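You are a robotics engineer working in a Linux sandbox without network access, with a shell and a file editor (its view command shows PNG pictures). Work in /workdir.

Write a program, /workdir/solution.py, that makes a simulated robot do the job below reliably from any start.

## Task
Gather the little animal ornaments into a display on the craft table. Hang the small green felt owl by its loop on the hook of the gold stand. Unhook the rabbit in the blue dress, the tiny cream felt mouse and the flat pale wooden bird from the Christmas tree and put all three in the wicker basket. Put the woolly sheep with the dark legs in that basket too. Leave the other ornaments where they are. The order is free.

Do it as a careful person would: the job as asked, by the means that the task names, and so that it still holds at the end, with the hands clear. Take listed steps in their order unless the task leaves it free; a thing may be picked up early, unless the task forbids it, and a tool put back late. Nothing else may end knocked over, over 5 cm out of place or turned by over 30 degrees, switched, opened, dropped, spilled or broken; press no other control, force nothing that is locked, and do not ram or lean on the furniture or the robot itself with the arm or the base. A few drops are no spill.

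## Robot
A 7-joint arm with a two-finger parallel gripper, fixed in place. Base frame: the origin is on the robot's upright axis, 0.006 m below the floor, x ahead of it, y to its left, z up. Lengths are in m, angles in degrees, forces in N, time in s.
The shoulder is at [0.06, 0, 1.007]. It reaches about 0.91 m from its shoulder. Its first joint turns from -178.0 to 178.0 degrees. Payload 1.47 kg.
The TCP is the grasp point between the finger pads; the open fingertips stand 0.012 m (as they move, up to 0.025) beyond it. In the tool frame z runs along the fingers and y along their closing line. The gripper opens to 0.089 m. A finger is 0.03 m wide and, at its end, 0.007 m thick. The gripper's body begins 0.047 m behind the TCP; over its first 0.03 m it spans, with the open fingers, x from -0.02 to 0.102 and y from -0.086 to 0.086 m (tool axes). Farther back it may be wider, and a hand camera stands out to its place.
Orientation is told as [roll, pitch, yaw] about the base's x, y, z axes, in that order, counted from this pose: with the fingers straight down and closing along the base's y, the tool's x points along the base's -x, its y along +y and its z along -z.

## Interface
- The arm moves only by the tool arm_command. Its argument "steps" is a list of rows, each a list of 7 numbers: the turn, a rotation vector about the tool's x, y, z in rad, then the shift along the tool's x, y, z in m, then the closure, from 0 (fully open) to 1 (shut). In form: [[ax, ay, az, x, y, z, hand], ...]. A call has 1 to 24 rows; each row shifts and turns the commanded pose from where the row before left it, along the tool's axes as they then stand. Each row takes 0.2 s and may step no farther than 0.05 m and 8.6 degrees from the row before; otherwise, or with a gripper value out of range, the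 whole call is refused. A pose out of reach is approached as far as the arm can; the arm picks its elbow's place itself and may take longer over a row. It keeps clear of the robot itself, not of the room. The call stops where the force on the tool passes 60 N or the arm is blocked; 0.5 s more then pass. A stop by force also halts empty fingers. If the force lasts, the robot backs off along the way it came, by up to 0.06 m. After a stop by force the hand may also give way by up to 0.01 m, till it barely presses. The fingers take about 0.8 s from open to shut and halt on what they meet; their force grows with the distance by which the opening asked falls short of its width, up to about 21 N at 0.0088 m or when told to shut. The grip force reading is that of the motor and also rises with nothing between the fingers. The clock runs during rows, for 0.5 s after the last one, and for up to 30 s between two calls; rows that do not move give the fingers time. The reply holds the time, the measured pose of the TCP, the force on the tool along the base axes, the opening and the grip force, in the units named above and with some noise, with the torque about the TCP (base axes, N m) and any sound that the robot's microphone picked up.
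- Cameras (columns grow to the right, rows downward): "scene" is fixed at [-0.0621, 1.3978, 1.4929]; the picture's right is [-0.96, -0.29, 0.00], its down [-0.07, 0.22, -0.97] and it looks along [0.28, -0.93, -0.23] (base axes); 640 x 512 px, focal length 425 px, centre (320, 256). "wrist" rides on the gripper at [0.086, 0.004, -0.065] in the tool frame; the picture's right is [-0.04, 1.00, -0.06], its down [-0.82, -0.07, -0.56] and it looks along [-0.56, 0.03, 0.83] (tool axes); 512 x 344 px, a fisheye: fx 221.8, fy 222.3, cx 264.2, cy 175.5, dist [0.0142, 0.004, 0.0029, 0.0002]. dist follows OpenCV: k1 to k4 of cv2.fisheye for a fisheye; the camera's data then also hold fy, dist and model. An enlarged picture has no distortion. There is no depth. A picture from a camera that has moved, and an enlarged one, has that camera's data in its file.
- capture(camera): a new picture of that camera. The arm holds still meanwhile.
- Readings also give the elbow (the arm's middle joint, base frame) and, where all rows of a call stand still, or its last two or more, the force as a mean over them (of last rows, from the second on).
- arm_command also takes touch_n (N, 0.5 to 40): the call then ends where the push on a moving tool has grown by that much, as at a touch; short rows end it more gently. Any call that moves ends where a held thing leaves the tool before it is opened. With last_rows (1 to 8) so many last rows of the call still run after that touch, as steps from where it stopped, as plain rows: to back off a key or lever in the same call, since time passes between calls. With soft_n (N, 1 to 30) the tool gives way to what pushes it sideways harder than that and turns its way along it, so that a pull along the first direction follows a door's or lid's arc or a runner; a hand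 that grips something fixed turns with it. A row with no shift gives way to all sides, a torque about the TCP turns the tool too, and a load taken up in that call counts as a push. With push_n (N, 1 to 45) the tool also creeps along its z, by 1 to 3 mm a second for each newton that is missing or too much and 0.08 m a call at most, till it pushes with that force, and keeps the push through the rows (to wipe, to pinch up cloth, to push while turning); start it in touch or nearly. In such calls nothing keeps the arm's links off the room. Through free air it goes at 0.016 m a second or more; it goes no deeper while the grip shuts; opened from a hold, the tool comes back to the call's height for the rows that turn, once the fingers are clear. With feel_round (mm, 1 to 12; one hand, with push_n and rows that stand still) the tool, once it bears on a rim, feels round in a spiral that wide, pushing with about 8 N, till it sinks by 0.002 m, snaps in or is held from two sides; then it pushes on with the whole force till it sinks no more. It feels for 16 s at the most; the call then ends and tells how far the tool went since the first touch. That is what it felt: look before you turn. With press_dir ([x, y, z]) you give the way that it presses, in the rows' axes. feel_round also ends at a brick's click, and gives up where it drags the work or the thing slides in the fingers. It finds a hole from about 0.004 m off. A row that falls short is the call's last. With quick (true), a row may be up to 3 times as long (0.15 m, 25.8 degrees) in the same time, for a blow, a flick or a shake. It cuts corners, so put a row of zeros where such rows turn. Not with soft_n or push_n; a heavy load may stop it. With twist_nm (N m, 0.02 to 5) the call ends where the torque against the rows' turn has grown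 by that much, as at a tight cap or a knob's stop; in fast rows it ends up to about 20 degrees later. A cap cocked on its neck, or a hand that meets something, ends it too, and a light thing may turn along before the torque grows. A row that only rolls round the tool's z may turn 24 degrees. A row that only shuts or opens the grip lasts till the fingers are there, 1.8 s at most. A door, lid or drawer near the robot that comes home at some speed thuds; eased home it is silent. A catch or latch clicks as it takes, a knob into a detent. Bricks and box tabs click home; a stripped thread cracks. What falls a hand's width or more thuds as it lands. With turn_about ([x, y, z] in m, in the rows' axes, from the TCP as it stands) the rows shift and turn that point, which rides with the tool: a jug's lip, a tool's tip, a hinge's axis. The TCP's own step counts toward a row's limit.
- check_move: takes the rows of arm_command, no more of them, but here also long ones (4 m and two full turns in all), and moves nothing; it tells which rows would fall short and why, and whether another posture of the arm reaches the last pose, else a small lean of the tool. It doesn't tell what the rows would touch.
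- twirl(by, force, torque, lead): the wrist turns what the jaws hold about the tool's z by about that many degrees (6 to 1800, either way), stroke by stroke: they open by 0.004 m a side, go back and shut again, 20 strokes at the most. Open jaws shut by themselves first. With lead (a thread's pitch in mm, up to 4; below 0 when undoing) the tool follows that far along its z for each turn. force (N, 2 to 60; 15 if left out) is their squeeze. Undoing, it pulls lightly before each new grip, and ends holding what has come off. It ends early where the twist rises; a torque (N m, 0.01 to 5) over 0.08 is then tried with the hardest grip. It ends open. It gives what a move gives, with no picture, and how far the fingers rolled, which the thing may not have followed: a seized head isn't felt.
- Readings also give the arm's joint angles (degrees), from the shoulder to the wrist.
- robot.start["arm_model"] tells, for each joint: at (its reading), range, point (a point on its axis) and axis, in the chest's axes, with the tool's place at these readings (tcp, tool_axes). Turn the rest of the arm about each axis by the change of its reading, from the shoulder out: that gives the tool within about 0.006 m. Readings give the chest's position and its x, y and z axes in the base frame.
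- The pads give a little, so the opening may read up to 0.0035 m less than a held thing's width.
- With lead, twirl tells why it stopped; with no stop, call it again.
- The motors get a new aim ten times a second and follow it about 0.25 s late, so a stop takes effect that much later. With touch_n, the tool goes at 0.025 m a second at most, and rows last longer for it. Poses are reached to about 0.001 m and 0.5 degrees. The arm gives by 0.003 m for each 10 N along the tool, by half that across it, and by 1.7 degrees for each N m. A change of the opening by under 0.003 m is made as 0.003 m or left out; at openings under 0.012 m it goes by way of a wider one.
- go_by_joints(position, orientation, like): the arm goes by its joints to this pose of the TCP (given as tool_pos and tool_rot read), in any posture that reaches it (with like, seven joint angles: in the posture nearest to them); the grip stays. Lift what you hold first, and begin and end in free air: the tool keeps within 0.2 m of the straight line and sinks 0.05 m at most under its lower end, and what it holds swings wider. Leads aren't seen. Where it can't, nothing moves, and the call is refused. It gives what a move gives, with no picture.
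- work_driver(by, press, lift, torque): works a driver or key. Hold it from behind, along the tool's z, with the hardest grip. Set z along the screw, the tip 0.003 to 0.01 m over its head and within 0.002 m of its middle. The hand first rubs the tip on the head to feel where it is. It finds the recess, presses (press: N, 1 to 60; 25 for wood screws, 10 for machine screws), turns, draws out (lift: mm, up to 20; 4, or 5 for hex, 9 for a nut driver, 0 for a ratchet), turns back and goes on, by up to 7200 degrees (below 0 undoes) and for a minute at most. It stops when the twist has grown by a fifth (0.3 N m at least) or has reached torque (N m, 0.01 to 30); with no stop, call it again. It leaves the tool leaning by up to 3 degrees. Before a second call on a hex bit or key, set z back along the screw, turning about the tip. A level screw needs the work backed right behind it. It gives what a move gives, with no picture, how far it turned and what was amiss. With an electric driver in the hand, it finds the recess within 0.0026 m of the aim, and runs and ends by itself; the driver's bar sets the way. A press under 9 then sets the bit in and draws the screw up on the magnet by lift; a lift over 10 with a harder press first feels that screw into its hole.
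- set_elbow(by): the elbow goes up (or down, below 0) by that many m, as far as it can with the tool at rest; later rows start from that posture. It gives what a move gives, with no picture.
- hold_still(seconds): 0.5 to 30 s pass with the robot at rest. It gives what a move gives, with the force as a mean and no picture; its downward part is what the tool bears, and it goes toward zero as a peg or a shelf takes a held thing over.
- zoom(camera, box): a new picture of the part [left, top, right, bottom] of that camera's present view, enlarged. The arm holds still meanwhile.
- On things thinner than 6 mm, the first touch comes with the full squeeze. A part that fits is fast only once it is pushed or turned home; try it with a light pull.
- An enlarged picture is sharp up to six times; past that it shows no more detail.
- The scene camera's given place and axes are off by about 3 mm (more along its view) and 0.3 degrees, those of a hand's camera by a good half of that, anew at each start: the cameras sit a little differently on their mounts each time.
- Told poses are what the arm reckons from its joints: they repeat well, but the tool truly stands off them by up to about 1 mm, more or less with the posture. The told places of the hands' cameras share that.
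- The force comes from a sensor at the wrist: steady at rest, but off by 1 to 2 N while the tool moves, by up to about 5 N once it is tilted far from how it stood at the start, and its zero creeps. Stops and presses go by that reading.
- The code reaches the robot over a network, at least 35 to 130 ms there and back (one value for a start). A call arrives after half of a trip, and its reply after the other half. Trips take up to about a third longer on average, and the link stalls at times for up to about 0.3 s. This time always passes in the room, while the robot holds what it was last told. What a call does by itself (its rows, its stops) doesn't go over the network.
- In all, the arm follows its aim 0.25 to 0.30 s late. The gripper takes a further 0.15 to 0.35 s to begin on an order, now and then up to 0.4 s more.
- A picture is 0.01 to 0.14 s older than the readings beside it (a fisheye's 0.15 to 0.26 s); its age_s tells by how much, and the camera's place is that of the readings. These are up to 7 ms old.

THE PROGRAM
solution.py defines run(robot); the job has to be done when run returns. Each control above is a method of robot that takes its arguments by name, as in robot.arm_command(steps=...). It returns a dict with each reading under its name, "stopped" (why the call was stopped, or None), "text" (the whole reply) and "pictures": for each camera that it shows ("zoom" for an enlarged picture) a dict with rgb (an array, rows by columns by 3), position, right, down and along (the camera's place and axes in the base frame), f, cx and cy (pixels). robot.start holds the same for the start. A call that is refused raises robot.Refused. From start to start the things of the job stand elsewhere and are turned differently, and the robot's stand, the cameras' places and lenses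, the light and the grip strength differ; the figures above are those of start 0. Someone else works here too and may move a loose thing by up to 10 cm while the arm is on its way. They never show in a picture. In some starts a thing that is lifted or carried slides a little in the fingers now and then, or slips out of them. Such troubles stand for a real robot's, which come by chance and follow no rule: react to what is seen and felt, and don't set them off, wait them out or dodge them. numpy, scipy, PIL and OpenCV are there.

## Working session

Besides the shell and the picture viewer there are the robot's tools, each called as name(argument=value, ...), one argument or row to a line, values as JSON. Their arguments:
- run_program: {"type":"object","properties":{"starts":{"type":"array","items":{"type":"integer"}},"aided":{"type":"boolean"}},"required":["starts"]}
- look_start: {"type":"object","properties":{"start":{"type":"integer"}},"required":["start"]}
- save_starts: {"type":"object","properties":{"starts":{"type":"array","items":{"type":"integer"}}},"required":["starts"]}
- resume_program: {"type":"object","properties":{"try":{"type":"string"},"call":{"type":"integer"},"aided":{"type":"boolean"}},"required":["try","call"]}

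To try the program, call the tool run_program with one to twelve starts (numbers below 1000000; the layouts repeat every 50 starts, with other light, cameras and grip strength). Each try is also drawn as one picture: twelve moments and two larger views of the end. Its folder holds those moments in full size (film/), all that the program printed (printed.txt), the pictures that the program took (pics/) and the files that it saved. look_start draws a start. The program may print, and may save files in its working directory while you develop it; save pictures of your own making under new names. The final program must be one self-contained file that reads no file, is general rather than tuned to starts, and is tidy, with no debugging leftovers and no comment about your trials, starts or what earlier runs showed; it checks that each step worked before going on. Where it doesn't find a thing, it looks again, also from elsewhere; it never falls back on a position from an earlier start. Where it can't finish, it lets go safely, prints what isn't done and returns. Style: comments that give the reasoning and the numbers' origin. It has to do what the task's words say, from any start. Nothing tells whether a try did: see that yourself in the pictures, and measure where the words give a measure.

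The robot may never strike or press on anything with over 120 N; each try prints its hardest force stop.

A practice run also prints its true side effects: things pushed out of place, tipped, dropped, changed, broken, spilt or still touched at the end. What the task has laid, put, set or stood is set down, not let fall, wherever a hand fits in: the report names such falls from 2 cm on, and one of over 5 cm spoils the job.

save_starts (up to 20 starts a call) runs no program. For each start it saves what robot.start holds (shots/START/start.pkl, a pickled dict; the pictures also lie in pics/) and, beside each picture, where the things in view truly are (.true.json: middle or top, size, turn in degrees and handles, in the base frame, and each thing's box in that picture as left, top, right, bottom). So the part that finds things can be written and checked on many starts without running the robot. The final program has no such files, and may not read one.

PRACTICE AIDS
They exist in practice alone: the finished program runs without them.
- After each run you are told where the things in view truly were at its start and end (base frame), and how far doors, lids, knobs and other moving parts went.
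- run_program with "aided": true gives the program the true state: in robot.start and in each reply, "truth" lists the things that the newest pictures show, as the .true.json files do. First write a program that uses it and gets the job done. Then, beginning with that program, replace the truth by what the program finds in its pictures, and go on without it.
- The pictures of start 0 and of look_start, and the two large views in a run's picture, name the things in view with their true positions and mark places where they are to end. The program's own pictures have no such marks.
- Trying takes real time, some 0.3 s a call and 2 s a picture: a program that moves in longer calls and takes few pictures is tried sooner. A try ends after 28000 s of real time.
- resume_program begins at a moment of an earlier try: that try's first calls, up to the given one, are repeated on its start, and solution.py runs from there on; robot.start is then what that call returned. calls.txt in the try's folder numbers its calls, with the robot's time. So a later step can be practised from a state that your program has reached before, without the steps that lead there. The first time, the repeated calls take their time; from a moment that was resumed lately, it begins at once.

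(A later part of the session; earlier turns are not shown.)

```bash
cd /workdir; cat src/g_job.py
```

```text
# ----------------------------------------------------------------------------
# The job
# ----------------------------------------------------------------------------

# The least scores at which a thing counts as found in a close look.
LYING_LIKENESS = {"sheep": 0.47, "owl": 0.53, "mouse": 0.52, "bird": 0.55, "rabbit": 0.68, "basket": 0.35,
                  "foot": 0.57}
HANGING_LIKENESS = {"mouse": 0.45, "bird": 0.62, "rabbit": 0.5}


class Job:
    def __init__(self, robot):
        self.arm = Arm(robot)
        self.at_tree = False
        self.table = None  # its height
        self.table_end = 15.0  # the bearing of its right end; until it is seen, where to look for it
        self.table_views, self.tree_views = [], []
        self.table_surveys = self.tree_surveys = 0
        self.basket = self.foot = None
        self.tree = None  # the middle of what was pictured of it
        self.lying = {"sheep", "owl"}  # the animals that are neither on the tree nor in their places
        self.blocked = dict.fromkeys(ANIMALS, 0)  # how often a finger has met something where each lies
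        self.taken = np.zeros((0, 3))  # the parts of the basket's floor that animals cover

    # Getting about

    def unwind(self):
        """Leave the start pose, rolling the wrist toward the middle of its range."""
        arm = self.arm
        way = -np.sign(arm.joints[6])
        arm.move(arm.position + 0.3 * (self.hub() - arm.position), arm.axes @ turn(UP, 20 * way))
        arm.move(self.hub(), arm.axes @ turn(UP, 90 * way))

    def hub(self):
        """Free air over the table's near edge, higher than the stand."""
        return polar(self.table_end + 25, 0.42, 1.22)

    def pass_gate(self):
        """Beside the tree there is room to turn the hand between level and down."""
        self.arm.swing(polar(self.table_end, 0.36, 1.5), aim(self.table_end, 10))

    def face_tree(self, degrees):
        """With the arm folded, the fingers stay a hand's length short of the twigs."""
        self.at_tree = True
        self.arm.unflip()
        self.arm.swing(polar(degrees, 0.31, 1.51), aim(degrees, 0))

    def to_table(self):
        arm = self.arm
        arm.back_out()
        if self.at_tree:
            self.face_tree(azimuth(arm.position))
            self.pass_gate()
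            self.at_tree = False
        pose = self.hub(), aim(azimuth(self.hub()), 90)
        with suppress(FellShort):  # with a joint at its end, the rest of the way goes by the joints
            arm.swing(*pose)
        arm.untwist(*pose)

    def to_tree(self, degrees):
        if not self.at_tree:
            self.to_table()
            self.pass_gate()
        self.face_tree(degrees)

    # Finding things on the table

    def get_bearings(self):
        """Find the gold stand, which marks the table's end toward the tree."""
        self.unwind()
        for aside in (0, 30, -30):
            self.to_table()
            self.arm.swing(self.hub(), aim(azimuth(self.hub()) + aside, 60))
            # A table's usual height is near enough for a bearing.
            foot = lying_candidates([TableView(self.arm.picture())], "foot", 0.75)[0]
            if foot.likeness > LYING_LIKENESS["foot"]:
                self.table_end = azimuth(foot.middle) - 8
                return
        raise Trouble("the table with the stand was not seen")

    def survey_table(self):
        """Picture the table from four places, other ones each time."""
        arm = self.arm
        self.to_table()
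        start = self.table_end + (0, 20, 8)[self.table_surveys % 3]
        self.table_surveys += 1
        views = []
        for degrees, radius, height in ((40, 0.47, 1.25), (30, 0.35, 1.15), (15, 0.47, 1.25), (5, 0.35, 1.15)):
            arm.swing(polar(start + degrees, radius, height), aim(start + degrees, 60))
            views.append(TableView(arm.picture()))
        self.table_views, self.table = views, self.table or table_height(views)
        self.basket, self.foot = (lying_candidates(views, kind, self.table)[0] for kind in ("basket", "foot"))

    def find(self, name, look):
        """The result of a close look; if there is none, that of another after a new survey."""
        for again in (not self.table_views, True):
            if again:
                self.survey_table()
            found = look()
            if found is not None:
                return found
        raise Trouble(f"the {name} was not seen on the table")

    def look_at_animal(self, kind):
        """An animal on the table and its loop, each of its likeliest places seen from two sides."""
        for guess in lying_candidates(self.table_views, kind, self.table)[:3]:
            gap, away = beside_basket(guess.middle, self.basket)
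            if gap < -0.03:
                continue
            over, pictures = guess.middle + 0.11 * ramp(gap, 0.07, 0) * away, []  # to see past the rim
            # The hand stays nearer to the robot than the stand is, unless it passes well beside it.
            out = azimuth(over)
            passes = (self.foot.middle - SHOULDER) @ heading(out - 90) > 0.22
            limit = 0.72 if passes else radial(self.foot.middle) - 0.15
            beyond = ramp(radial(over), limit, limit + 0.1)  # then a higher, flatter look keeps it in view
            over = polar(out, np.clip(radial(over), FOLDED, limit), self.table + 0.24 + 0.08 * beyond)
            for aside in (0.07, -0.04):
                self.arm.place_camera(over + aside * heading(out + 90), aim(out, 72 - 14 * beyond))
                pictures.append(self.arm.close_up(guess.middle, 0.12))
            found = self.recognise(kind, pictures, guess.middle)
            if found:
                return found
            self.to_table()  # the stand may be in the direct way to the next place
        return None

    def recognise(self, kind, pictures, near):
        """The animal and its loop, if close pictures show something more like it than like any other."""
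        views = [TableView(picture) for picture in pictures]
        for _, middle, _, _ in lying_candidates(views, kind, self.table, near):
            if not all(view.frames(middle, 0.035) for view in views):
                continue  # the picture's edge may cut an animal's size off a larger thing
            fits = {other: fit_lying(views, other, middle) for other in self.lying | {kind}}
            margins = {other: fit[0].likeness - LYING_LIKENESS[other] for other, fit in fits.items()}
            # Glints on the stand's foot look a little like a pale animal.
            least = 0.08 if distance(middle, self.foot.middle) < 0.055 else 0
            if margins[kind] >= max(least, *margins.values()) and beside_basket(middle, self.basket)[0] > -0.03:
                # A body looks much the same from either end; its loop tells which is the head.
                ways = [(fit, lying_loop([LoopView(picture) for picture in pictures], fit)) for fit in fits[kind]]
                return max(ways, key=lambda way: way[0].likeness + way[1].seen.mean())
        return None

    def look_at_basket(self):
        """Measure the basket anew, and tell which parts of its floor are taken."""
        place = self.basket.middle
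        for _ in range(3):
            # From straight above, the outline is the rim. The hand leans aside, out of the way.
            self.arm.place_camera(polar(azimuth(place), radial(place) + 0.03, self.table + 0.34),
                                  aim(azimuth(place), 75) @ turn(X, 30))
            view = TableView(self.arm.picture())
            basket = lying_candidates([view], "basket", self.table, place)[0]
            if basket.likeness < 0.25:
                break
            if distance(level(basket.middle), level(place)) < 0.03 and basket.likeness > LYING_LIKENESS["basket"]:
                # Its two ends look alike; keep calling the same one its front.
                self.basket = basket._replace(yaw=self.basket.yaw + wrap(basket.yaw - self.basket.yaw, 180))
                return taken_floor(view, self.basket, self.table)
            place = basket.middle
        return None

    def basket_stayed(self):
        """A last glance from low over the basket. One end may be out of view, which costs up to 25 mm."""
        now = lying_candidates([TableView(self.arm.picture())], "basket", self.table, self.basket.middle)[0]
        return distance(level(now.middle), level(self.basket.middle)) < 0.03

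    def look_at_stand(self):
        foot = level(self.foot.middle) + self.table * UP
        views, out, top = [], azimuth(foot), foot + ROD[1, 2] * UP
        for aside, up in ((-0.04, 0.17), (0.05, 0.22), (0.14, 0.17)):
            self.arm.place_camera(top - 0.2 * heading(out) + aside * heading(out + 90) + up * UP,
                                  aim(out - 100 * aside, 40))
            views.append(TableView(self.arm.close_up(top, 0.13)))
        stand = Stand(views, foot)
        return stand if stand.score > 0.7 else None

    # Taking and laying down

    def set_fingertips(self, thing, sides, behind, height):
        """Put the shut fingertips down a little behind an animal's middle, on what is about so high there.

        Of the given sides, counted from its head, they face the one with the barest wood. Give that direction.
        """
        arm, place = self.arm, level(thing.middle) + self.table * UP
        options = []
        for yaw in np.add(thing.yaw, sides):
            start, end = place - behind * heading(yaw), place + 0.065 * heading(yaw)
            grip = table_grip(start, {yaw: 0, yaw + 180: 0, yaw + 90: 10, yaw - 90: 10}, 0, self.basket, self.foot)
            merit = bareness(self.table_views, start) + bareness(self.table_views, end) + 30 * min(grip.room, 0)
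            options.append((merit, yaw, grip))
        _, yaw, grip = max(options)
        if grip.room < -2 * CLEARANCE:
            raise Trouble("there is no room for the hand beside it")
        touching = grip.position + height * UP
        arm.grip(0)
        arm.swing(touching + 0.12 * grip.way_up, grip.axes)
        arm.mark_way_out()
        arm.feel(touching - 0.015 * grip.way_up, grip.axes)
        if arm.position[2] > touching[2] + 0.015:
            raise Trouble("the hand met something on its way down")
        return heading(yaw)

    def roll_over(self, owl):
        """Roll the owl off its side, onto its back or belly, under the fingertips."""
        self.arm.stroke(0.035 * self.set_fingertips(owl, [-90, 90], 6 * MM, 2 * PATTERNS["owl"].height))
        self.arm.move(self.arm.position + 0.02 * UP, step=3 * MM)
        self.arm.back_out()

    def shove(self, thing, kind):
        """Push an animal about 4 cm over the table, from any side but that of its loop."""
        arm, behind = self.arm, PATTERNS[kind].length / 2 + 0.02
        way = self.set_fingertips(thing, np.arange(-120, 121, 30), behind, 0)
        arm.move(arm.position + 2 * MM * UP)
        arm.mark_way_out()
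        arm.feel(arm.position + (behind + 0.01) * way)
        arm.back_out()

    def ready_to_take(self, kind, opening):
        """Find an animal, and shift it until it lies fit to be taken. Give it, its loop and the grip."""
        for _ in range(7):
            self.arm.closure = 0.0
            thing, loop = self.find(kind, lambda: self.look_at_animal(kind))
            along = heading(thing.yaw)
            place = thing.middle + along * (along @ (thing.origin - thing.middle) - ANIMALS[kind].grip * MM)
            place[2] -= PATTERNS[kind].height
            # Card boxes look like bare wood. Where a finger has met one, the hand is turned to get past it.
            yaw = thing.yaw + (0, 55, -55, 0)[self.blocked[kind]]
            # The owl's loop should be on the camera's side, which is up when it is hung.
            yaws = {yaw: 0, yaw + 180: 25 if kind == "owl" else 0}
            grip = table_grip(place, yaws, opening, self.basket, self.foot)
            if grip.room < 0 or self.blocked[kind] == 3:
                self.blocked[kind] = 0
                self.shove(thing, kind)
            elif kind == "owl" and abs(loop.axes[2, 0]) > 0.5:
                # Only a loop that stands on edge ends up open to the hook, which comes from the side.
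                self.roll_over(thing)
            else:
                return thing, loop, grip
        raise Trouble("it could not be brought to lie fit to be taken")

    def pick_up(self, kind):
        """Lift an animal off the table; give its loop in the tool's frame."""
        arm, opening = self.arm, ANIMALS[kind].span * MM + 0.028
        thing, loop, (down, axes, _, back) = self.ready_to_take(kind, opening)
        arm.closure = 1 - opening / WIDEST
        arm.swing(down + 0.12 * back, axes)
        if beside_basket(thing.middle, self.basket)[0] > 0.05:
            last_look = fit_lying([TableView(arm.close_up(thing.middle, 0.1))], kind, thing.middle)[0]
            if distance(last_look.middle, thing.middle) > 0.01 or last_look.likeness < 0.6 * thing.likeness:
                raise Trouble("it no longer lies where it was seen")
        arm.mark_way_out()
        clear = arm.feel(down + 0.05 * back, axes)
        arm.mark_way_out()
        if not clear or arm.feel(down - 0.015 * back) or arm.position[2] > down[2] + 0.012:
            self.blocked[kind] += 1
            raise Trouble("the fingers did not meet the table where it was seen")
        self.blocked[kind] = 0
        self.table = arm.position[2] - hand_depth(axes, opening)
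        # The fingertips come forward as they shut.
        arm.move(level(arm.position) + (self.table + hand_depth(axes, 0.025) + 1.5 * MM) * UP)
        loop = loop.relative(arm.position, arm.axes)
        arm.take()
        arm.back_out()
        return loop

    def lay_in_basket(self, kind, way_round):
        """Lower the hand onto a free part of the basket's floor, and open it there."""
        arm, animal = self.arm, ANIMALS[kind]
        balls = MM * (np.array(animal.balls) + [animal.grip, 0]) * [way_round, 1]
        opening = max(animal.width * MM, arm.gap) + 0.011
        for choice in range(3):
            place, axes = free_spots(self.basket, self.table, self.taken, balls, opening)[choice]
            arm.swing(place + 0.15 * UP, axes)
            arm.mark_way_out()
            # Someone may have moved the basket meanwhile; the later choices follow a fresh measurement.
            if (choice > 0 or self.basket_stayed()) and arm.feel(place + BASKET_RIM * UP, axes):
                arm.mark_way_out()
                arm.feel(place - 6 * MM * UP)
            # It may come to rest on the other animals; a touch any higher is the wall or the rim.
            if arm.position[2] < place[2] + 0.04:
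                break
            arm.back_out()
            self.find("basket", self.look_at_basket)
        else:
            raise Trouble("the hand could not get down into the basket")
        arm.move(arm.position + 3 * MM * UP)  # fingers that bear on the floor would drag the basket along
        arm.let_go(opening)
        if kind == "bird":
            # Left on edge it would stand 6 cm tall, in the way of what comes next. A finger lays it over.
            inward = arm.axes[:, 1] * np.copysign(1, level(self.basket.middle - place) @ arm.axes[:, 1])
            arm.move(arm.position + 0.032 * UP, step=0.012)
            arm.feel(arm.position + 0.03 * inward + 0.008 * UP)
        arm.back_out()
        arm.grip(0)
        if arm.gap > THINNEST:
            raise Trouble("it clings to the fingers")
        arm.closure = 0.0

    def check_basket(self, kind, felt):
        """Make sure that an animal has arrived; `felt` tells whether the pads held it all the way down."""
        now = self.find("basket", self.look_at_basket)
        new = [point for point in now if not (np.linalg.norm(self.taken - point, axis=1) < 8 * MM).any()]
        share = len(new) * 5**2 / ANIMALS[kind].area  # the points lie 5 mm apart
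        if not felt and share < 0.6:
            raise Trouble("it was not seen in the basket")
        if share < 0.25:
            # It may be hidden among the others. If the hand has dragged it out again, it lies on the table.
            self.survey_table()
            if self.look_at_animal(kind):
                raise Trouble("it lies beside the basket")
            print(f"The {kind}: it was let go in the basket, but cannot be told from the others there.")
        self.taken = now

    def set_down(self):
        """Open the hand on a bare part of the table, for whatever may still be in it."""
        arm = self.arm
        arm.swing(self.hub(), aim(azimuth(self.hub()), 60))
        place = bare_spot(TableView(arm.picture()), self.table, self.foot)
        grip = table_grip(place, {azimuth(place) + 90: 0, azimuth(place) - 90: 0}, 0.06, self.basket, self.foot)
        arm.swing(place + 0.17 * UP, grip.axes)
        arm.mark_way_out()
        arm.feel(place)
        arm.let_go(0.06)
        self.to_table()

    # The tree

    def survey_tree(self):
        """Picture the tree's near side from four places, other ones each time."""
        arm, degrees = self.arm, self.table_end - 55
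        for _ in range(3):
            self.to_tree(degrees)
            seen = foliage_bearing(View(arm.picture()))
            degrees = degrees - 20 if seen is None else seen
        degrees, up = ((degrees, 0), (degrees - 10, -0.04), (degrees + 6, 0.03))[self.tree_surveys % 3]
        self.tree_surveys += 1
        views = []
        # The hand turns as it moves, so that all four pictures frame the same part of the tree.
        for aside, height, pitch in ((0.0, 1.52, 3), (-0.06, 1.48, 0), (-0.12, 1.53, 5), (-0.17, 1.49, 0)):
            arm.swing(polar(degrees, 0.29, height + up) + aside * heading(degrees + 90),
                      aim(degrees - 150 * aside - 8, pitch))
            views.append(TreeView(arm.picture([140, 0, 390, 250])))
        self.tree_views, self.tree = views, polar(degrees - 5, 0.56, 1.52)

    def look_at_hanging(self, guess):
        """An ornament on the tree, seen closely from three sides."""
        arm, out, views = self.arm, azimuth(guess.knot), []
        half = -0.45 * outline_samples(guess.kind)[0][:, 1].min()  # about half its length
        self.to_tree(out)
        for aside, up in ((0.04, 0.0), (-0.03, 0.06), (-0.1, 0.0)):
            eye = guess.knot - 0.18 * heading(out) + aside * heading(out + 90) + up * UP
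            arm.mark_way_out()
            # A wrong guess may lie deep in the tree, with twigs in the way.
            if not arm.place_camera(eye, aim(out - 120 * aside, 0), step=8 * MM, touch=TOUCH):
                arm.back_out()
                return None
            views.append(TreeView(arm.close_up(guess.knot + (0.005 - half) * UP, 0.045 + half)))
        arm.way_out.clear()
        if arm.flipped():
            self.face_tree(out)
        thing = Hanging(views, guess.kind, guess.knot, 8 * MM)
        return thing if thing.body > HANGING_LIKENESS[thing.kind] and thing.loop > 0.25 else None

    def find_hanging(self, kind):
        """Look closely at an ornament's likeliest places on the tree; if that fails, again after a new survey."""
        for again in (not self.tree_views, True):
            if again:
                self.survey_tree()
            for guess in hanging_candidates(self.tree_views, kind, self.tree):
                thing = guess.body > 0.8 * HANGING_LIKENESS[kind] and self.look_at_hanging(guess)
                if thing:
                    return thing
        return None

    def unhook(self, thing):
        """Take an ornament by its body and draw its loop off over the twig's end."""
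        arm, animal, out = self.arm, ANIMALS[thing.kind], azimuth(thing.knot)
        inward = out + wrap(thing.loop_yaw - out, 180)
        # Along the twig the way is clear of other twigs; the wrist follows that as far as it can.
        yaw = np.clip(inward, out - 40, out + 40)
        if thing.kind == "bird":
            yaw += 0.4 * wrap(thing.plate_yaw + 90 - yaw, 180)  # it turns on its twig for the rest
        place = thing.knot - animal.grip * MM * UP - 8 * MM * heading(yaw)
        # Lifted so far, the loop has the twig at its widest part.
        lift = 13 * MM * UP
        axes = within_reach(place + lift, aim(yaw, 0), pivot=heading(yaw - 90))
        # At least a centimetre to spare on each side, and no more, for the sake of the twigs around.
        opening = 0.045 if thing.kind == "mouse" else 0.055
        arm.closure = 1 - opening / WIDEST
        arm.move(place - 0.09 * heading(yaw), axes)
        arm.mark_way_out()
        arm.wait(0.5)
        at_rest = arm.force
        if not arm.feel(place) and distance(arm.position, place) > 5 * MM:
            raise Trouble("the hand met a twig")
        try:
            arm.take()
            arm.move(place + lift, step=4 * MM)
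            if not self.draw(place + lift, -heading(inward), at_rest):
                arm.feel(place + lift)
                raise Trouble("its loop did not come off the twig")
        except Trouble:
            arm.let_go(opening)
            raise
        arm.way_out.clear()

    def draw(self, start, along, at_rest):
        """Follow a twig outward in short steps, steering away from any rub. False if the way stays barred."""
        arm, goal = self.arm, start
        for _ in range(35):
            push = arm.force - at_rest
            aside = push - (push @ along) * along
            if np.linalg.norm(aside) > 1.2:  # N, four times the noise at rest
                goal, along = goal + 2.5 * MM * unit(aside), unit(along + 0.08 * unit(aside))
            if np.linalg.norm(push) < TOUCH:
                goal = goal + 6 * MM * along
            arm.move(goal, step=4 * MM)
            # The twigs end within 6 cm of the loops.
            if distance(goal, start) > 0.085 and distance(arm.force, at_rest) < 2:
                return True
        return False

    # The whole

    def put_in_basket(self, kind):
        """Bring an animal to the basket from wherever it is now."""
        thing = None if kind in self.lying else self.find_hanging(kind)
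        if thing:
            self.unhook(thing)
            self.lying.add(kind)
        if self.at_tree:
            self.to_table()
        way_round, felt = 1, True
        try:
            self.find("basket", self.look_at_basket)
            if not thing:
                way_round = np.sign(self.pick_up(kind).axes[0, 2])
            self.lay_in_basket(kind, way_round)
        except Slipped as slip:
            # What has left the pads may still hang in the fingers' links, so they open in the basket.
            print(f"The {kind}: {slip}.")
            self.arm.back_out()
            self.lay_in_basket(kind, way_round)
            felt = False
        self.check_basket(kind, felt)

    def hang_owl(self):
        """Pick the owl up, thread its loop over the hook, and let it hang. Tell whether it stays there."""
        hook = Hook(self.arm, self.find("stand", self.look_at_stand))
        loop = self.pick_up("owl")
        # Gripped more than about 25 degrees askew, or head down, its loop could not be squared to the hook.
        if abs(loop.axes[1, 2]) > 0.4 or (aim(0, 16) @ loop.axes)[2, 2] < 0.8:
            raise Trouble("it has to be taken anew where there is more room")
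        hook.approach(loop.centred(), self.table)
        hook.thread(loop)
        return hook.release()

    def recover(self):
        """Get back to the hub with open fingers."""
        for _ in range(3):
            try:
                self.to_table()
                if self.arm.closure == 1:
                    self.set_down()
                return
            except Trouble as trouble:
                print(f"On the way back: {trouble}.")
        raise Trouble("the arm could not get back over the table")

    def attempt(self, kind):
        """Bring one animal to its place, beginning anew with fresh pictures after any trouble."""
        for _ in range(7):
            try:
                if kind == "owl":
                    return self.hang_owl()
                self.put_in_basket(kind)
                self.lying.discard(kind)
                return True
            except Trouble as trouble:
                print(f"The {kind}: {trouble}.")
            self.recover()
            self.table_views, self.tree_views = [], []
            if self.arm.hard_stops > 2:
                raise Trouble("the arm keeps meeting things that were not seen")
        return False


def run(robot):
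    undone = list(ANIMALS)
    try:
        job = Job(robot)
        job.get_bearings()
        job.survey_table()
        # The owl comes last, so that nothing shakes the stand once it hangs.
        for kind in ANIMALS:
            if job.attempt(kind):
                undone.remove(kind)
        job.recover()
    except Trouble as trouble:
        print(f"Stopped: {trouble}.")
    print(f"Not done: the {', the '.join(undone)}." if undone else "All five animals are in their places.")
```

```bash
cd /workdir; cat src/a_geometry.py src/c_table.py
```

```text
"""Gather the animal ornaments: sheep, mouse, bird and rabbit into the basket, the owl onto the stand's hook.

There is no depth, so each thing is found by fitting its shape and colours to pictures that the hand's
camera takes from several places: first a survey, then a close look right before the hand goes there.
Heights are settled by touch. Each step is checked by the fingers' gap, the force or a new picture;
after any trouble the arm backs out the way it came, sets down what it holds and looks anew.

Lengths are in m and angles in degrees, in the base frame, unless a comment says otherwise.
"""

from contextlib import suppress
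from typing import NamedTuple

import cv2
import numpy as np
from scipy.spatial import KDTree
from scipy.spatial.transform import Rotation

# ----------------------------------------------------------------------------
# Geometry
# ----------------------------------------------------------------------------

X, Y, UP = np.eye(3)
MM = 0.001


def unit(v):
    v = np.asarray(v, float)
    return v / np.linalg.norm(v, axis=-1, keepdims=True)


def level(v):
    """The horizontal part of a vector."""
    return np.asarray(v, float) * [1, 1, 0]


def heading(degrees):
    a = np.radians(degrees)
    return np.stack([np.cos(a), np.sin(a), np.zeros_like(a)], -1)


def bearing(v):
    return float(np.degrees(np.arctan2(v[1], v[0])))


def wrap(degrees, period=360):
    return (degrees + period / 2) % period - period / 2


def turn(axis, degrees):
    """Rotation matrix about an axis; a stack of them for an array of angles."""
    return Rotation.from_rotvec(np.multiply.outer(np.radians(degrees), axis)).as_matrix()


def angle_between(R0, R1):
    return float(np.degrees(Rotation.from_matrix(R0.T @ R1).magnitude()))


def distance(a, b):
    return float(np.linalg.norm(np.subtract(a, b)))


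def along_polyline(corners, spacing):
    """Evenly spread points on a polyline, and its direction at each."""
    points, directions = [], []
    for a, b in zip(corners[:-1], corners[1:]):
        n = max(1, round(distance(a, b) / spacing))
        points += [a + (b - a) * (i + 0.5) / n for i in range(n)]
        directions += [unit(b - a)] * n
    return np.array(points), np.array(directions)


def placed(points, positions, rotations):
    """Model points (m, 3) under each of n poses: (n, m, 3)."""
    return positions[:, None] + points @ np.swapaxes(rotations, -1, -2)


def grid(*axes):
    """All combinations of the given values, one a row."""
    return np.stack(np.meshgrid(*axes, indexing="ij"), -1).reshape(-1, len(axes))


def climb(score, guess, spread, rounds=10, samples=300):
    """Maximise score (rows of parameters -> values) near a guess by a shrinking random search."""
    random = np.random.default_rng(0)
    elite = np.atleast_2d(np.asarray(guess, float))
    for shrink in np.geomspace(1, 0.05, rounds):
        parents = elite[random.integers(len(elite), size=samples)]
        tried = np.vstack([elite, parents + random.normal(size=parents.shape) * spread * shrink])
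        values = score(tried)
        elite = tried[np.argsort(-values)[:8]]
    return elite[0], float(values.max())


def best_apart(points, values, spacing, count):
    """Indices of the highest values whose points keep a spacing from each other."""
    values, chosen = np.array(values, float), []
    while len(chosen) < count and np.isfinite(values).any():
        chosen.append(int(np.argmax(values)))
        values[np.linalg.norm(points - points[chosen[-1]], axis=1) < spacing] = -np.inf
    return chosen


# ----------------------------------------------------------------------------
# Pictures
# ----------------------------------------------------------------------------


def blur(image, sigma):
    return cv2.GaussianBlur(np.asarray(image, np.float32), (0, 0), sigma)


def ramp(value, low, high):
    """0 at low, 1 at high, straight between and flat beyond."""
    return np.clip((value - low) / (high - low), 0, 1)


class View:
    """A picture with its camera's data."""

    def __init__(self, picture):
        self.rgb = np.asarray(picture["rgb"], np.float32)
        self.eye = np.array(picture["position"], float)
        self.axes = np.column_stack([picture["right"], picture["down"], picture["along"]])
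        self.focal = np.array([picture["f"], picture.get("fy", picture["f"])])
        self.centre = np.array([picture["cx"], picture["cy"]])
        self.fisheye = picture["dist"] if picture.get("model") == "fisheye" else None
        self.size = np.array(self.rgb.shape[1::-1])

    def project(self, points):
        d = (points - self.eye) @ self.axes
        if self.fisheye is None:
            scale = 1 / np.maximum(d[..., 2], 1e-6)
        else:
            off_axis = np.maximum(np.hypot(d[..., 0], d[..., 1]), 1e-9)
            angle = np.arctan2(off_axis, d[..., 2])
            scale = angle * np.polyval([*self.fisheye[::-1], 1], angle**2) / off_axis
        return self.centre + self.focal * d[..., :2] * scale[..., None]

    def pixels(self, length, point):
        """About how many pixels a length spans at a point."""
        if self.fisheye is None:
            return length * self.focal[0] / max((point - self.eye) @ self.axes[:, 2], 0.01)
        return length * self.focal[0] / distance(point, self.eye)

    def frames(self, point, radius):
        """Whether all that lies within a radius of a point is in the picture."""
        return (np.abs(self.project(point) - self.size / 2) + self.pixels(radius, point) < self.size / 2).all()

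    def sample(self, image, points, outside=0.0):
        """The values that an image of this view has where the points show."""
        # Pixel middles lie at half steps; OpenCV takes maps of limited width, hence the folding.
        uv = (self.project(points) - 0.5).reshape(-1, 2).astype(np.float32)
        folded = np.pad(uv, ((0, -len(uv) % 1024), (0, 0))).reshape(-1, 1024, 2)
        values = cv2.remap(np.asarray(image, np.float32), folded, None, cv2.INTER_LINEAR,
                           borderValue=(outside,) * 4)
        return values.reshape(-1, *image.shape[2:])[:len(uv)].reshape(points.shape[:-1] + image.shape[2:])

    def tones(self, sigma=0.7):
        """Brightness, redness (R over G) and yellowness (G over B) as logarithms.

        Exposure and colour cast then only add constants, which drop out against a reference
        in the same picture.
        """
        r, g, b = np.moveaxis(np.log(blur(self.rgb, sigma) + 8), -1, 0)
        return np.dstack([(r + g + b) / 3, r - g, g - b])


# ----------------------------------------------------------------------------
# Seeing the things on the table
# ----------------------------------------------------------------------------


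class TableView(View):
    """A picture of the table, with its tones told against those of the wood."""

    def __init__(self, picture):
        super().__init__(picture)
        # The table top is by far the largest bright, warm surface in view. Warmth is capped, or the
        # gold foot would outshine it; the lowest rows show the hand.
        red, _, blue = np.moveaxis(blur(self.rgb, 2), -1, 0)
        warmth = np.minimum(1.3 * red - blue, 0.55 * red)
        warmth[-len(warmth) // 5:] = 0
        tones = self.tones()
        coarseness = np.log(blur(np.abs(tones[..., 0] - blur(tones[..., 0], 1.2)), 2) + 0.002)
        tones = np.dstack([tones, coarseness])
        tones -= np.median(tones[warmth > 0.7 * np.percentile(warmth, 95)], 0)
        self.gold = tones[..., 2]
        # A tint is brightness, redness, yellowness and coarseness, scaled to a like spread on bare wood.
        self.tint = tones * np.float32([0.2, 1, 1, 0.08])
        self.wood = np.abs(blur(self.tint[..., :3], 1)).max(2) < 0.07


def table_places(height, spacing):
    """A level grid over what the arm reaches ahead of it and to its sides."""
    places = grid(np.arange(-0.25, 1.05, spacing), np.arange(-1, 1, spacing), [height])
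    return places[np.abs(np.linalg.norm(places[:, :2], axis=1) - 0.66) < 0.39]


def table_height(views):
    """The height at which the wood's grain and outline agree between the views."""
    details = []
    for view in views:
        bright = cv2.erode(np.uint8(view.tint[..., 0] > -0.07), np.ones((7, 7)))
        detail = (blur(view.tint, 0.7) - blur(view.tint, 3)) * [3, 1, 1, 0]
        details.append(np.clip(detail, -0.02, 0.02) * (bright * (blur(view.wood, 15) > 0.4))[..., None])

    def agreement(height):
        seen = np.array([v.sample(d, table_places(height, 4 * MM)) for v, d in zip(views, details)])
        return (seen.sum(0)**2).sum() / ((seen**2).sum() + 1e-9)

    rough = max(np.arange(0.6, 0.95, 8 * MM), key=agreement)
    return float(max(rough + MM * np.arange(-8, 9), key=agreement))


class Pattern:
    """How a thing looks from above: patches of tint, with a margin of bare wood around them.

    Each patch is (x, y, half length, half width) in mm and a tint. `height` is that of its widest
    outline over the table; `squareness` is 2 for ellipses and more for rounded boxes.
    """

    def __init__(self, patches, height, spacing, squareness=2):
        self.height = height
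        self.hue = np.multiply(patches[0][1], [0, 1, 1, 1])  # what is left of its main tint in any shade
        self.radius = MM * min(patches[0][0][2:])
        steps = spacing * np.arange(-40, 41)
        points = grid(steps, steps, [0]) @ turn(UP, 17)  # askew, so no row runs along an edge
        tints, used = np.zeros((len(points), 4)), np.zeros(len(points), bool)
        for patch, tint in patches:
            offsets, halves = points[:, :2] - MM * np.array(patch[:2]), MM * np.array(patch[2:])
            tints[np.linalg.norm(offsets / halves, squareness, axis=1) < 1] = tint
            used |= np.linalg.norm(offsets / (halves + 3 * spacing), squareness, axis=1) < 1
        self.points, self.inside = points[used], tints[used].any(1)
        self.middle, self.length = self.points[self.inside].mean(0), np.ptp(self.points[self.inside], axis=0).max()
        sides = (unit(self.points - self.middle + 1e-9) @ heading(np.arange(0.0, 360, 20)).T > 0.9)
        sides[self.inside] = False
        self.sides = np.float32(sides / sides.sum(0))  # weights that average the margin sector by sector
        # Tints far outside the pattern's own belong to the floor or the tree, and must not dominate.
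        slack = 0.3 * np.ptp(tints, axis=0)
        self.lowest, self.highest = np.float32([tints.min(0) - slack, tints.max(0) + slack])
        self.slopes = np.float32(np.linalg.qr(self.points + UP)[0])
        self.tints = self.evened(np.float32(tints[used]))

    def evened(self, tints):
        """Tints without their mean and without any steady slope, such as the edge of a shadow gives."""
        return tints - self.slopes @ (self.slopes.T @ tints)

    def spill(self, tints):
        """How far the hue goes on past the outline on its worst side: about 1 on the tip of a larger thing."""
        hue = tints @ np.float32(self.hue)
        sides = hue @ self.sides
        wood = np.median(sides, 1)
        return (sides.max(1) - wood) / np.maximum(hue[:, self.inside].mean(1) - wood, 1e-6)

    def likeness(self, views, positions, rotations):
        """Correlation with the pictures, 1 at best; contrasts as faint as the grain count little."""
        points, values = placed(self.points, positions, rotations), []
        for view in views:
            tints = view.sample(view.tint, points)
            seen = self.evened(np.clip(tints, self.lowest, self.highest))
            spread = np.sqrt(((seen**2).mean((1, 2)) + 0.015**2) * (self.tints**2).mean())
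            # Wicker and gold share their hue with the floor beyond the table's edge.
            doubt = 0.4 * ramp(self.spill(tints), 0.8, 1.2) if self.hue[2] < 0 else 0
            values.append((seen * self.tints).mean((1, 2)) / spread * (1 - doubt))
        # The two best views count: the hand or the basket may hide a thing from the others.
        return np.sort(values, 0)[-2:].mean(0)


# Tints as measured against the wood. The animals lie with the knot at the origin and the loop along x.
GREEN_FELT, WING = (0.06, -0.13, -0.02, 0), (0.05, -0.07, -0.04, 0)
WOOL, DARK_FELT = (0.08, -0.10, -0.08, 0), (-0.07, 0, -0.15, 0)
CREAM, BLUE_FELT = (0.04, -0.09, -0.13, 0), (0.04, -0.2, -0.26, 0)
WICKER, GOLD = (-0.03, 0, 0.09, 0.09), (0, -0.05, 0.25, 0)
PATTERNS = {
    "owl": Pattern([((-33, 0, 17.5, 12), GREEN_FELT), ((-11.5, 0, 11, 13.7), GREEN_FELT),
                    ((-31, 13.5, 13, 3), WING), ((-31, -13.5, 13, 3), WING)], 15 * MM, 2.5 * MM),
    "sheep": Pattern([((-17, 4, 16, 23), WOOL), ((-13, 25, 5, 5), WOOL), ((-11, -21, 6, 9), DARK_FELT),
                      ((-41, -6, 9, 3.5), DARK_FELT), ((-41, 16, 9, 3.5), DARK_FELT)], 15 * MM, 3 * MM),
    "mouse": Pattern([((-25, 0, 12, 7), CREAM), ((-5, 0, 7, 5.5), CREAM)], 10 * MM, 2 * MM),
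    "bird": Pattern([((-20, 0, 10, 22), CREAM), ((-10, -2, 8, 10), CREAM), ((-25, -19, 5, 8), CREAM),
                     ((-17, 22, 4, 8), CREAM)], 4 * MM, 2.5 * MM),
    "rabbit": Pattern([((-84, 0, 25, 21), BLUE_FELT), ((-62, 0, 19, 16), BLUE_FELT), ((-33, 0, 10, 11), CREAM),
                       ((-12, 0, 12, 7), CREAM), ((-119, 0, 10, 9), CREAM)], 20 * MM, 4 * MM),
    "basket": Pattern([((0, 0, 134, 97), WICKER)], 88 * MM, 9 * MM, squareness=7),
    "foot": Pattern([((0, 0, 58, 58), GOLD)], 6 * MM, 6 * MM),
}


class Lying(NamedTuple):
    likeness: float
    middle: np.ndarray
    yaw: float
    origin: np.ndarray


def fit_lying(views, kind, middle):
    """A thing near a guess at its middle, fitted both ways round: the likelier way first."""
    pattern = PATTERNS[kind]

    def pose(rows):
        # The last parameter's sign tells which side is up.
        R = turn(UP, rows[:, 3]) @ turn(X, 180 * (rows[:, 4] < 0))
        return rows[:, :3] - R @ pattern.middle, R

    def score(rows):
        return pattern.likeness(views, *pose(rows))

    # Only several views can tell the height.
    reach, rise = 0.12 * pattern.length, 4 * MM if len(views) > 1 else 0
    rows = np.append(middle, [0, 0]) + grid([0], [0], [0], np.arange(0, 360, 20), [-1, 1])
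    rough, _ = climb(score, rows, [reach, reach, rise, 10, 0], rounds=4, samples=150)
    fits = []
    for yaw in rough[3], rough[3] + 180:
        sides = [climb(score, [*rough[:3], yaw, side], [reach / 2, reach / 2, rise, 5, 0], rounds=5, samples=50)
                 for side in (-1, 1)]
        best, likeness = max(sides, key=lambda side: side[1])
        fits.append(Lying(likeness, best[:3], best[3], pose(best[None])[0][0]))
    return sorted(fits, key=lambda fit: -fit.likeness)


def lying_candidates(views, kind, table, near=None):
    """The likeliest things of a kind on the table, or within a shove of a place on it; best first."""
    pattern = PATTERNS[kind]
    places = table_places(table + pattern.height, max(5 * MM, pattern.radius / 6))
    if near is not None:
        places = places[np.linalg.norm(level(places - near), axis=1) < 0.14]
    ring = pattern.radius * heading(np.arange(0.0, 360, 30))
    inner, outer = places[:, None] + 0.6 * ring[::3], places[:, None] + ring * (1.3 + 0.02 / pattern.radius)
    # A cheap first sieve: the right hue in the middle, and wood rather than that hue around it.
    merits = []
    for view in views:
        hue = np.clip(view.tint @ pattern.hue / (pattern.hue @ pattern.hue), 0, 0.8)
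        merits.append((view.sample(hue, inner).mean(1) - view.sample(hue, outer).mean(1))
                      * np.sqrt(view.sample(view.wood, outer).mean(1)))
    chosen = best_apart(places, np.sort(merits, 0)[-2:].mean(0), 0.03 + pattern.radius, 6 if near is None else 3)
    fits = [fit_lying(views, kind, places[i])[0] for i in chosen]
    return sorted(fits, key=lambda fit: -fit.likeness)


# The stand's 6 mm rod from its upturned tip down to the middle of its foot, with the hook along x.
ROD = MM * np.array([(74.5, 0, 306), (65.5, 0, 298), (-11, 0, 298), (-41, 0, 287), (-48, 0, 183),
                     (-35, 0, 70), (0, 0, 15)])
ROD_THICKNESS = 6 * MM


def rod_score(views, feet, yaws):
    """The share of the stand's upper half that shows as a line yellower than what lies behind it."""
    points, directions = along_polyline(ROD[:5], 6 * MM)
    R = turn(UP, yaws)
    points, directions = placed(points, feet, R), placed(directions, 0 * feet, R)
    return np.mean([np.tanh(line_contrast(v, v.gold, points, directions, 0.7 * ROD_THICKNESS) / 0.15)
                    .clip(0).mean(1) for v in views], 0)


class Stand:
    """The gold stand, fitted near a guess at its foot."""

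    def __init__(self, views, foot):
        def score(rows):
            return rod_score(views, rows[:, :3], rows[:, 3])

        steps = MM * np.arange(-16, 17, 4)
        rows = np.append(foot, 0) + grid(steps, steps, steps[3:-3], np.arange(0, 360, 5))
        best, self.score = climb(score, rows[np.argsort(-score(rows))[:8]], [3 * MM] * 3 + [3])
        self.foot, self.yaw = best[:3], best[3]
        self.out = heading(self.yaw)
        self.tip, self.bend = self.foot + ROD[:2] @ turn(UP, self.yaw).T

    def offset_in(self, view):
        """Where an enlarged view shows the stand, against where it was measured; and how clearly.

        The whole outline is matched, ends and all: seen along its hook, the stand is one straight line.
        """
        width = view.pixels(ROD_THICKNESS, self.tip)
        corners = view.project(self.foot + ROD @ turn(UP, self.yaw).T)
        rod = cv2.polylines(np.zeros_like(view.gold), [np.int32(corners)], False, 1, round(width))
        gold = ramp(view.gold - np.median(view.gold), 0.1, 0.4)
        rod, gold = (blur(image, 0.2 * width) - blur(image, width) for image in (rod, gold))
        # The search goes three times as far as the fixed camera's usual error. The outline's top is never cut off.
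        margin = round(4 * width)
        match = cv2.matchTemplate(np.pad(gold, ((margin, 0), (0, 0))), rod[:-margin, margin:-margin],
                                  cv2.TM_CCORR_NORMED)
        _, clarity, _, corner = cv2.minMaxLoc(match)
        return view.axes[:, :2] @ np.subtract(corner, margin) * ROD_THICKNESS / width, clarity

    def refined(self, view, offset):
        """That offset by the tip's bright end face, if it shows: the outline's height may be 9 mm off."""
        steps = MM * np.arange(-12, 12.1, 0.5)
        offsets = offset + grid(steps / 2, steps, [0]) @ view.axes.T
        ring = ROD_THICKNESS / 2 * heading(np.arange(0.0, 360, 20)) @ view.axes.T
        inside, outside = (view.sample(view.tones()[..., 0], self.tip + offsets[:, None] + size * ring)
                           for size in (0.66, 1.4))
        # The face is brighter than nearly all around it by 13 % or more, chance spots by a third of that.
        contrast = np.percentile(inside.min(1, keepdims=True) - outside, 20, axis=1)
        return offsets[np.argmax(contrast)] if contrast.max() > 0.13 else offset
```

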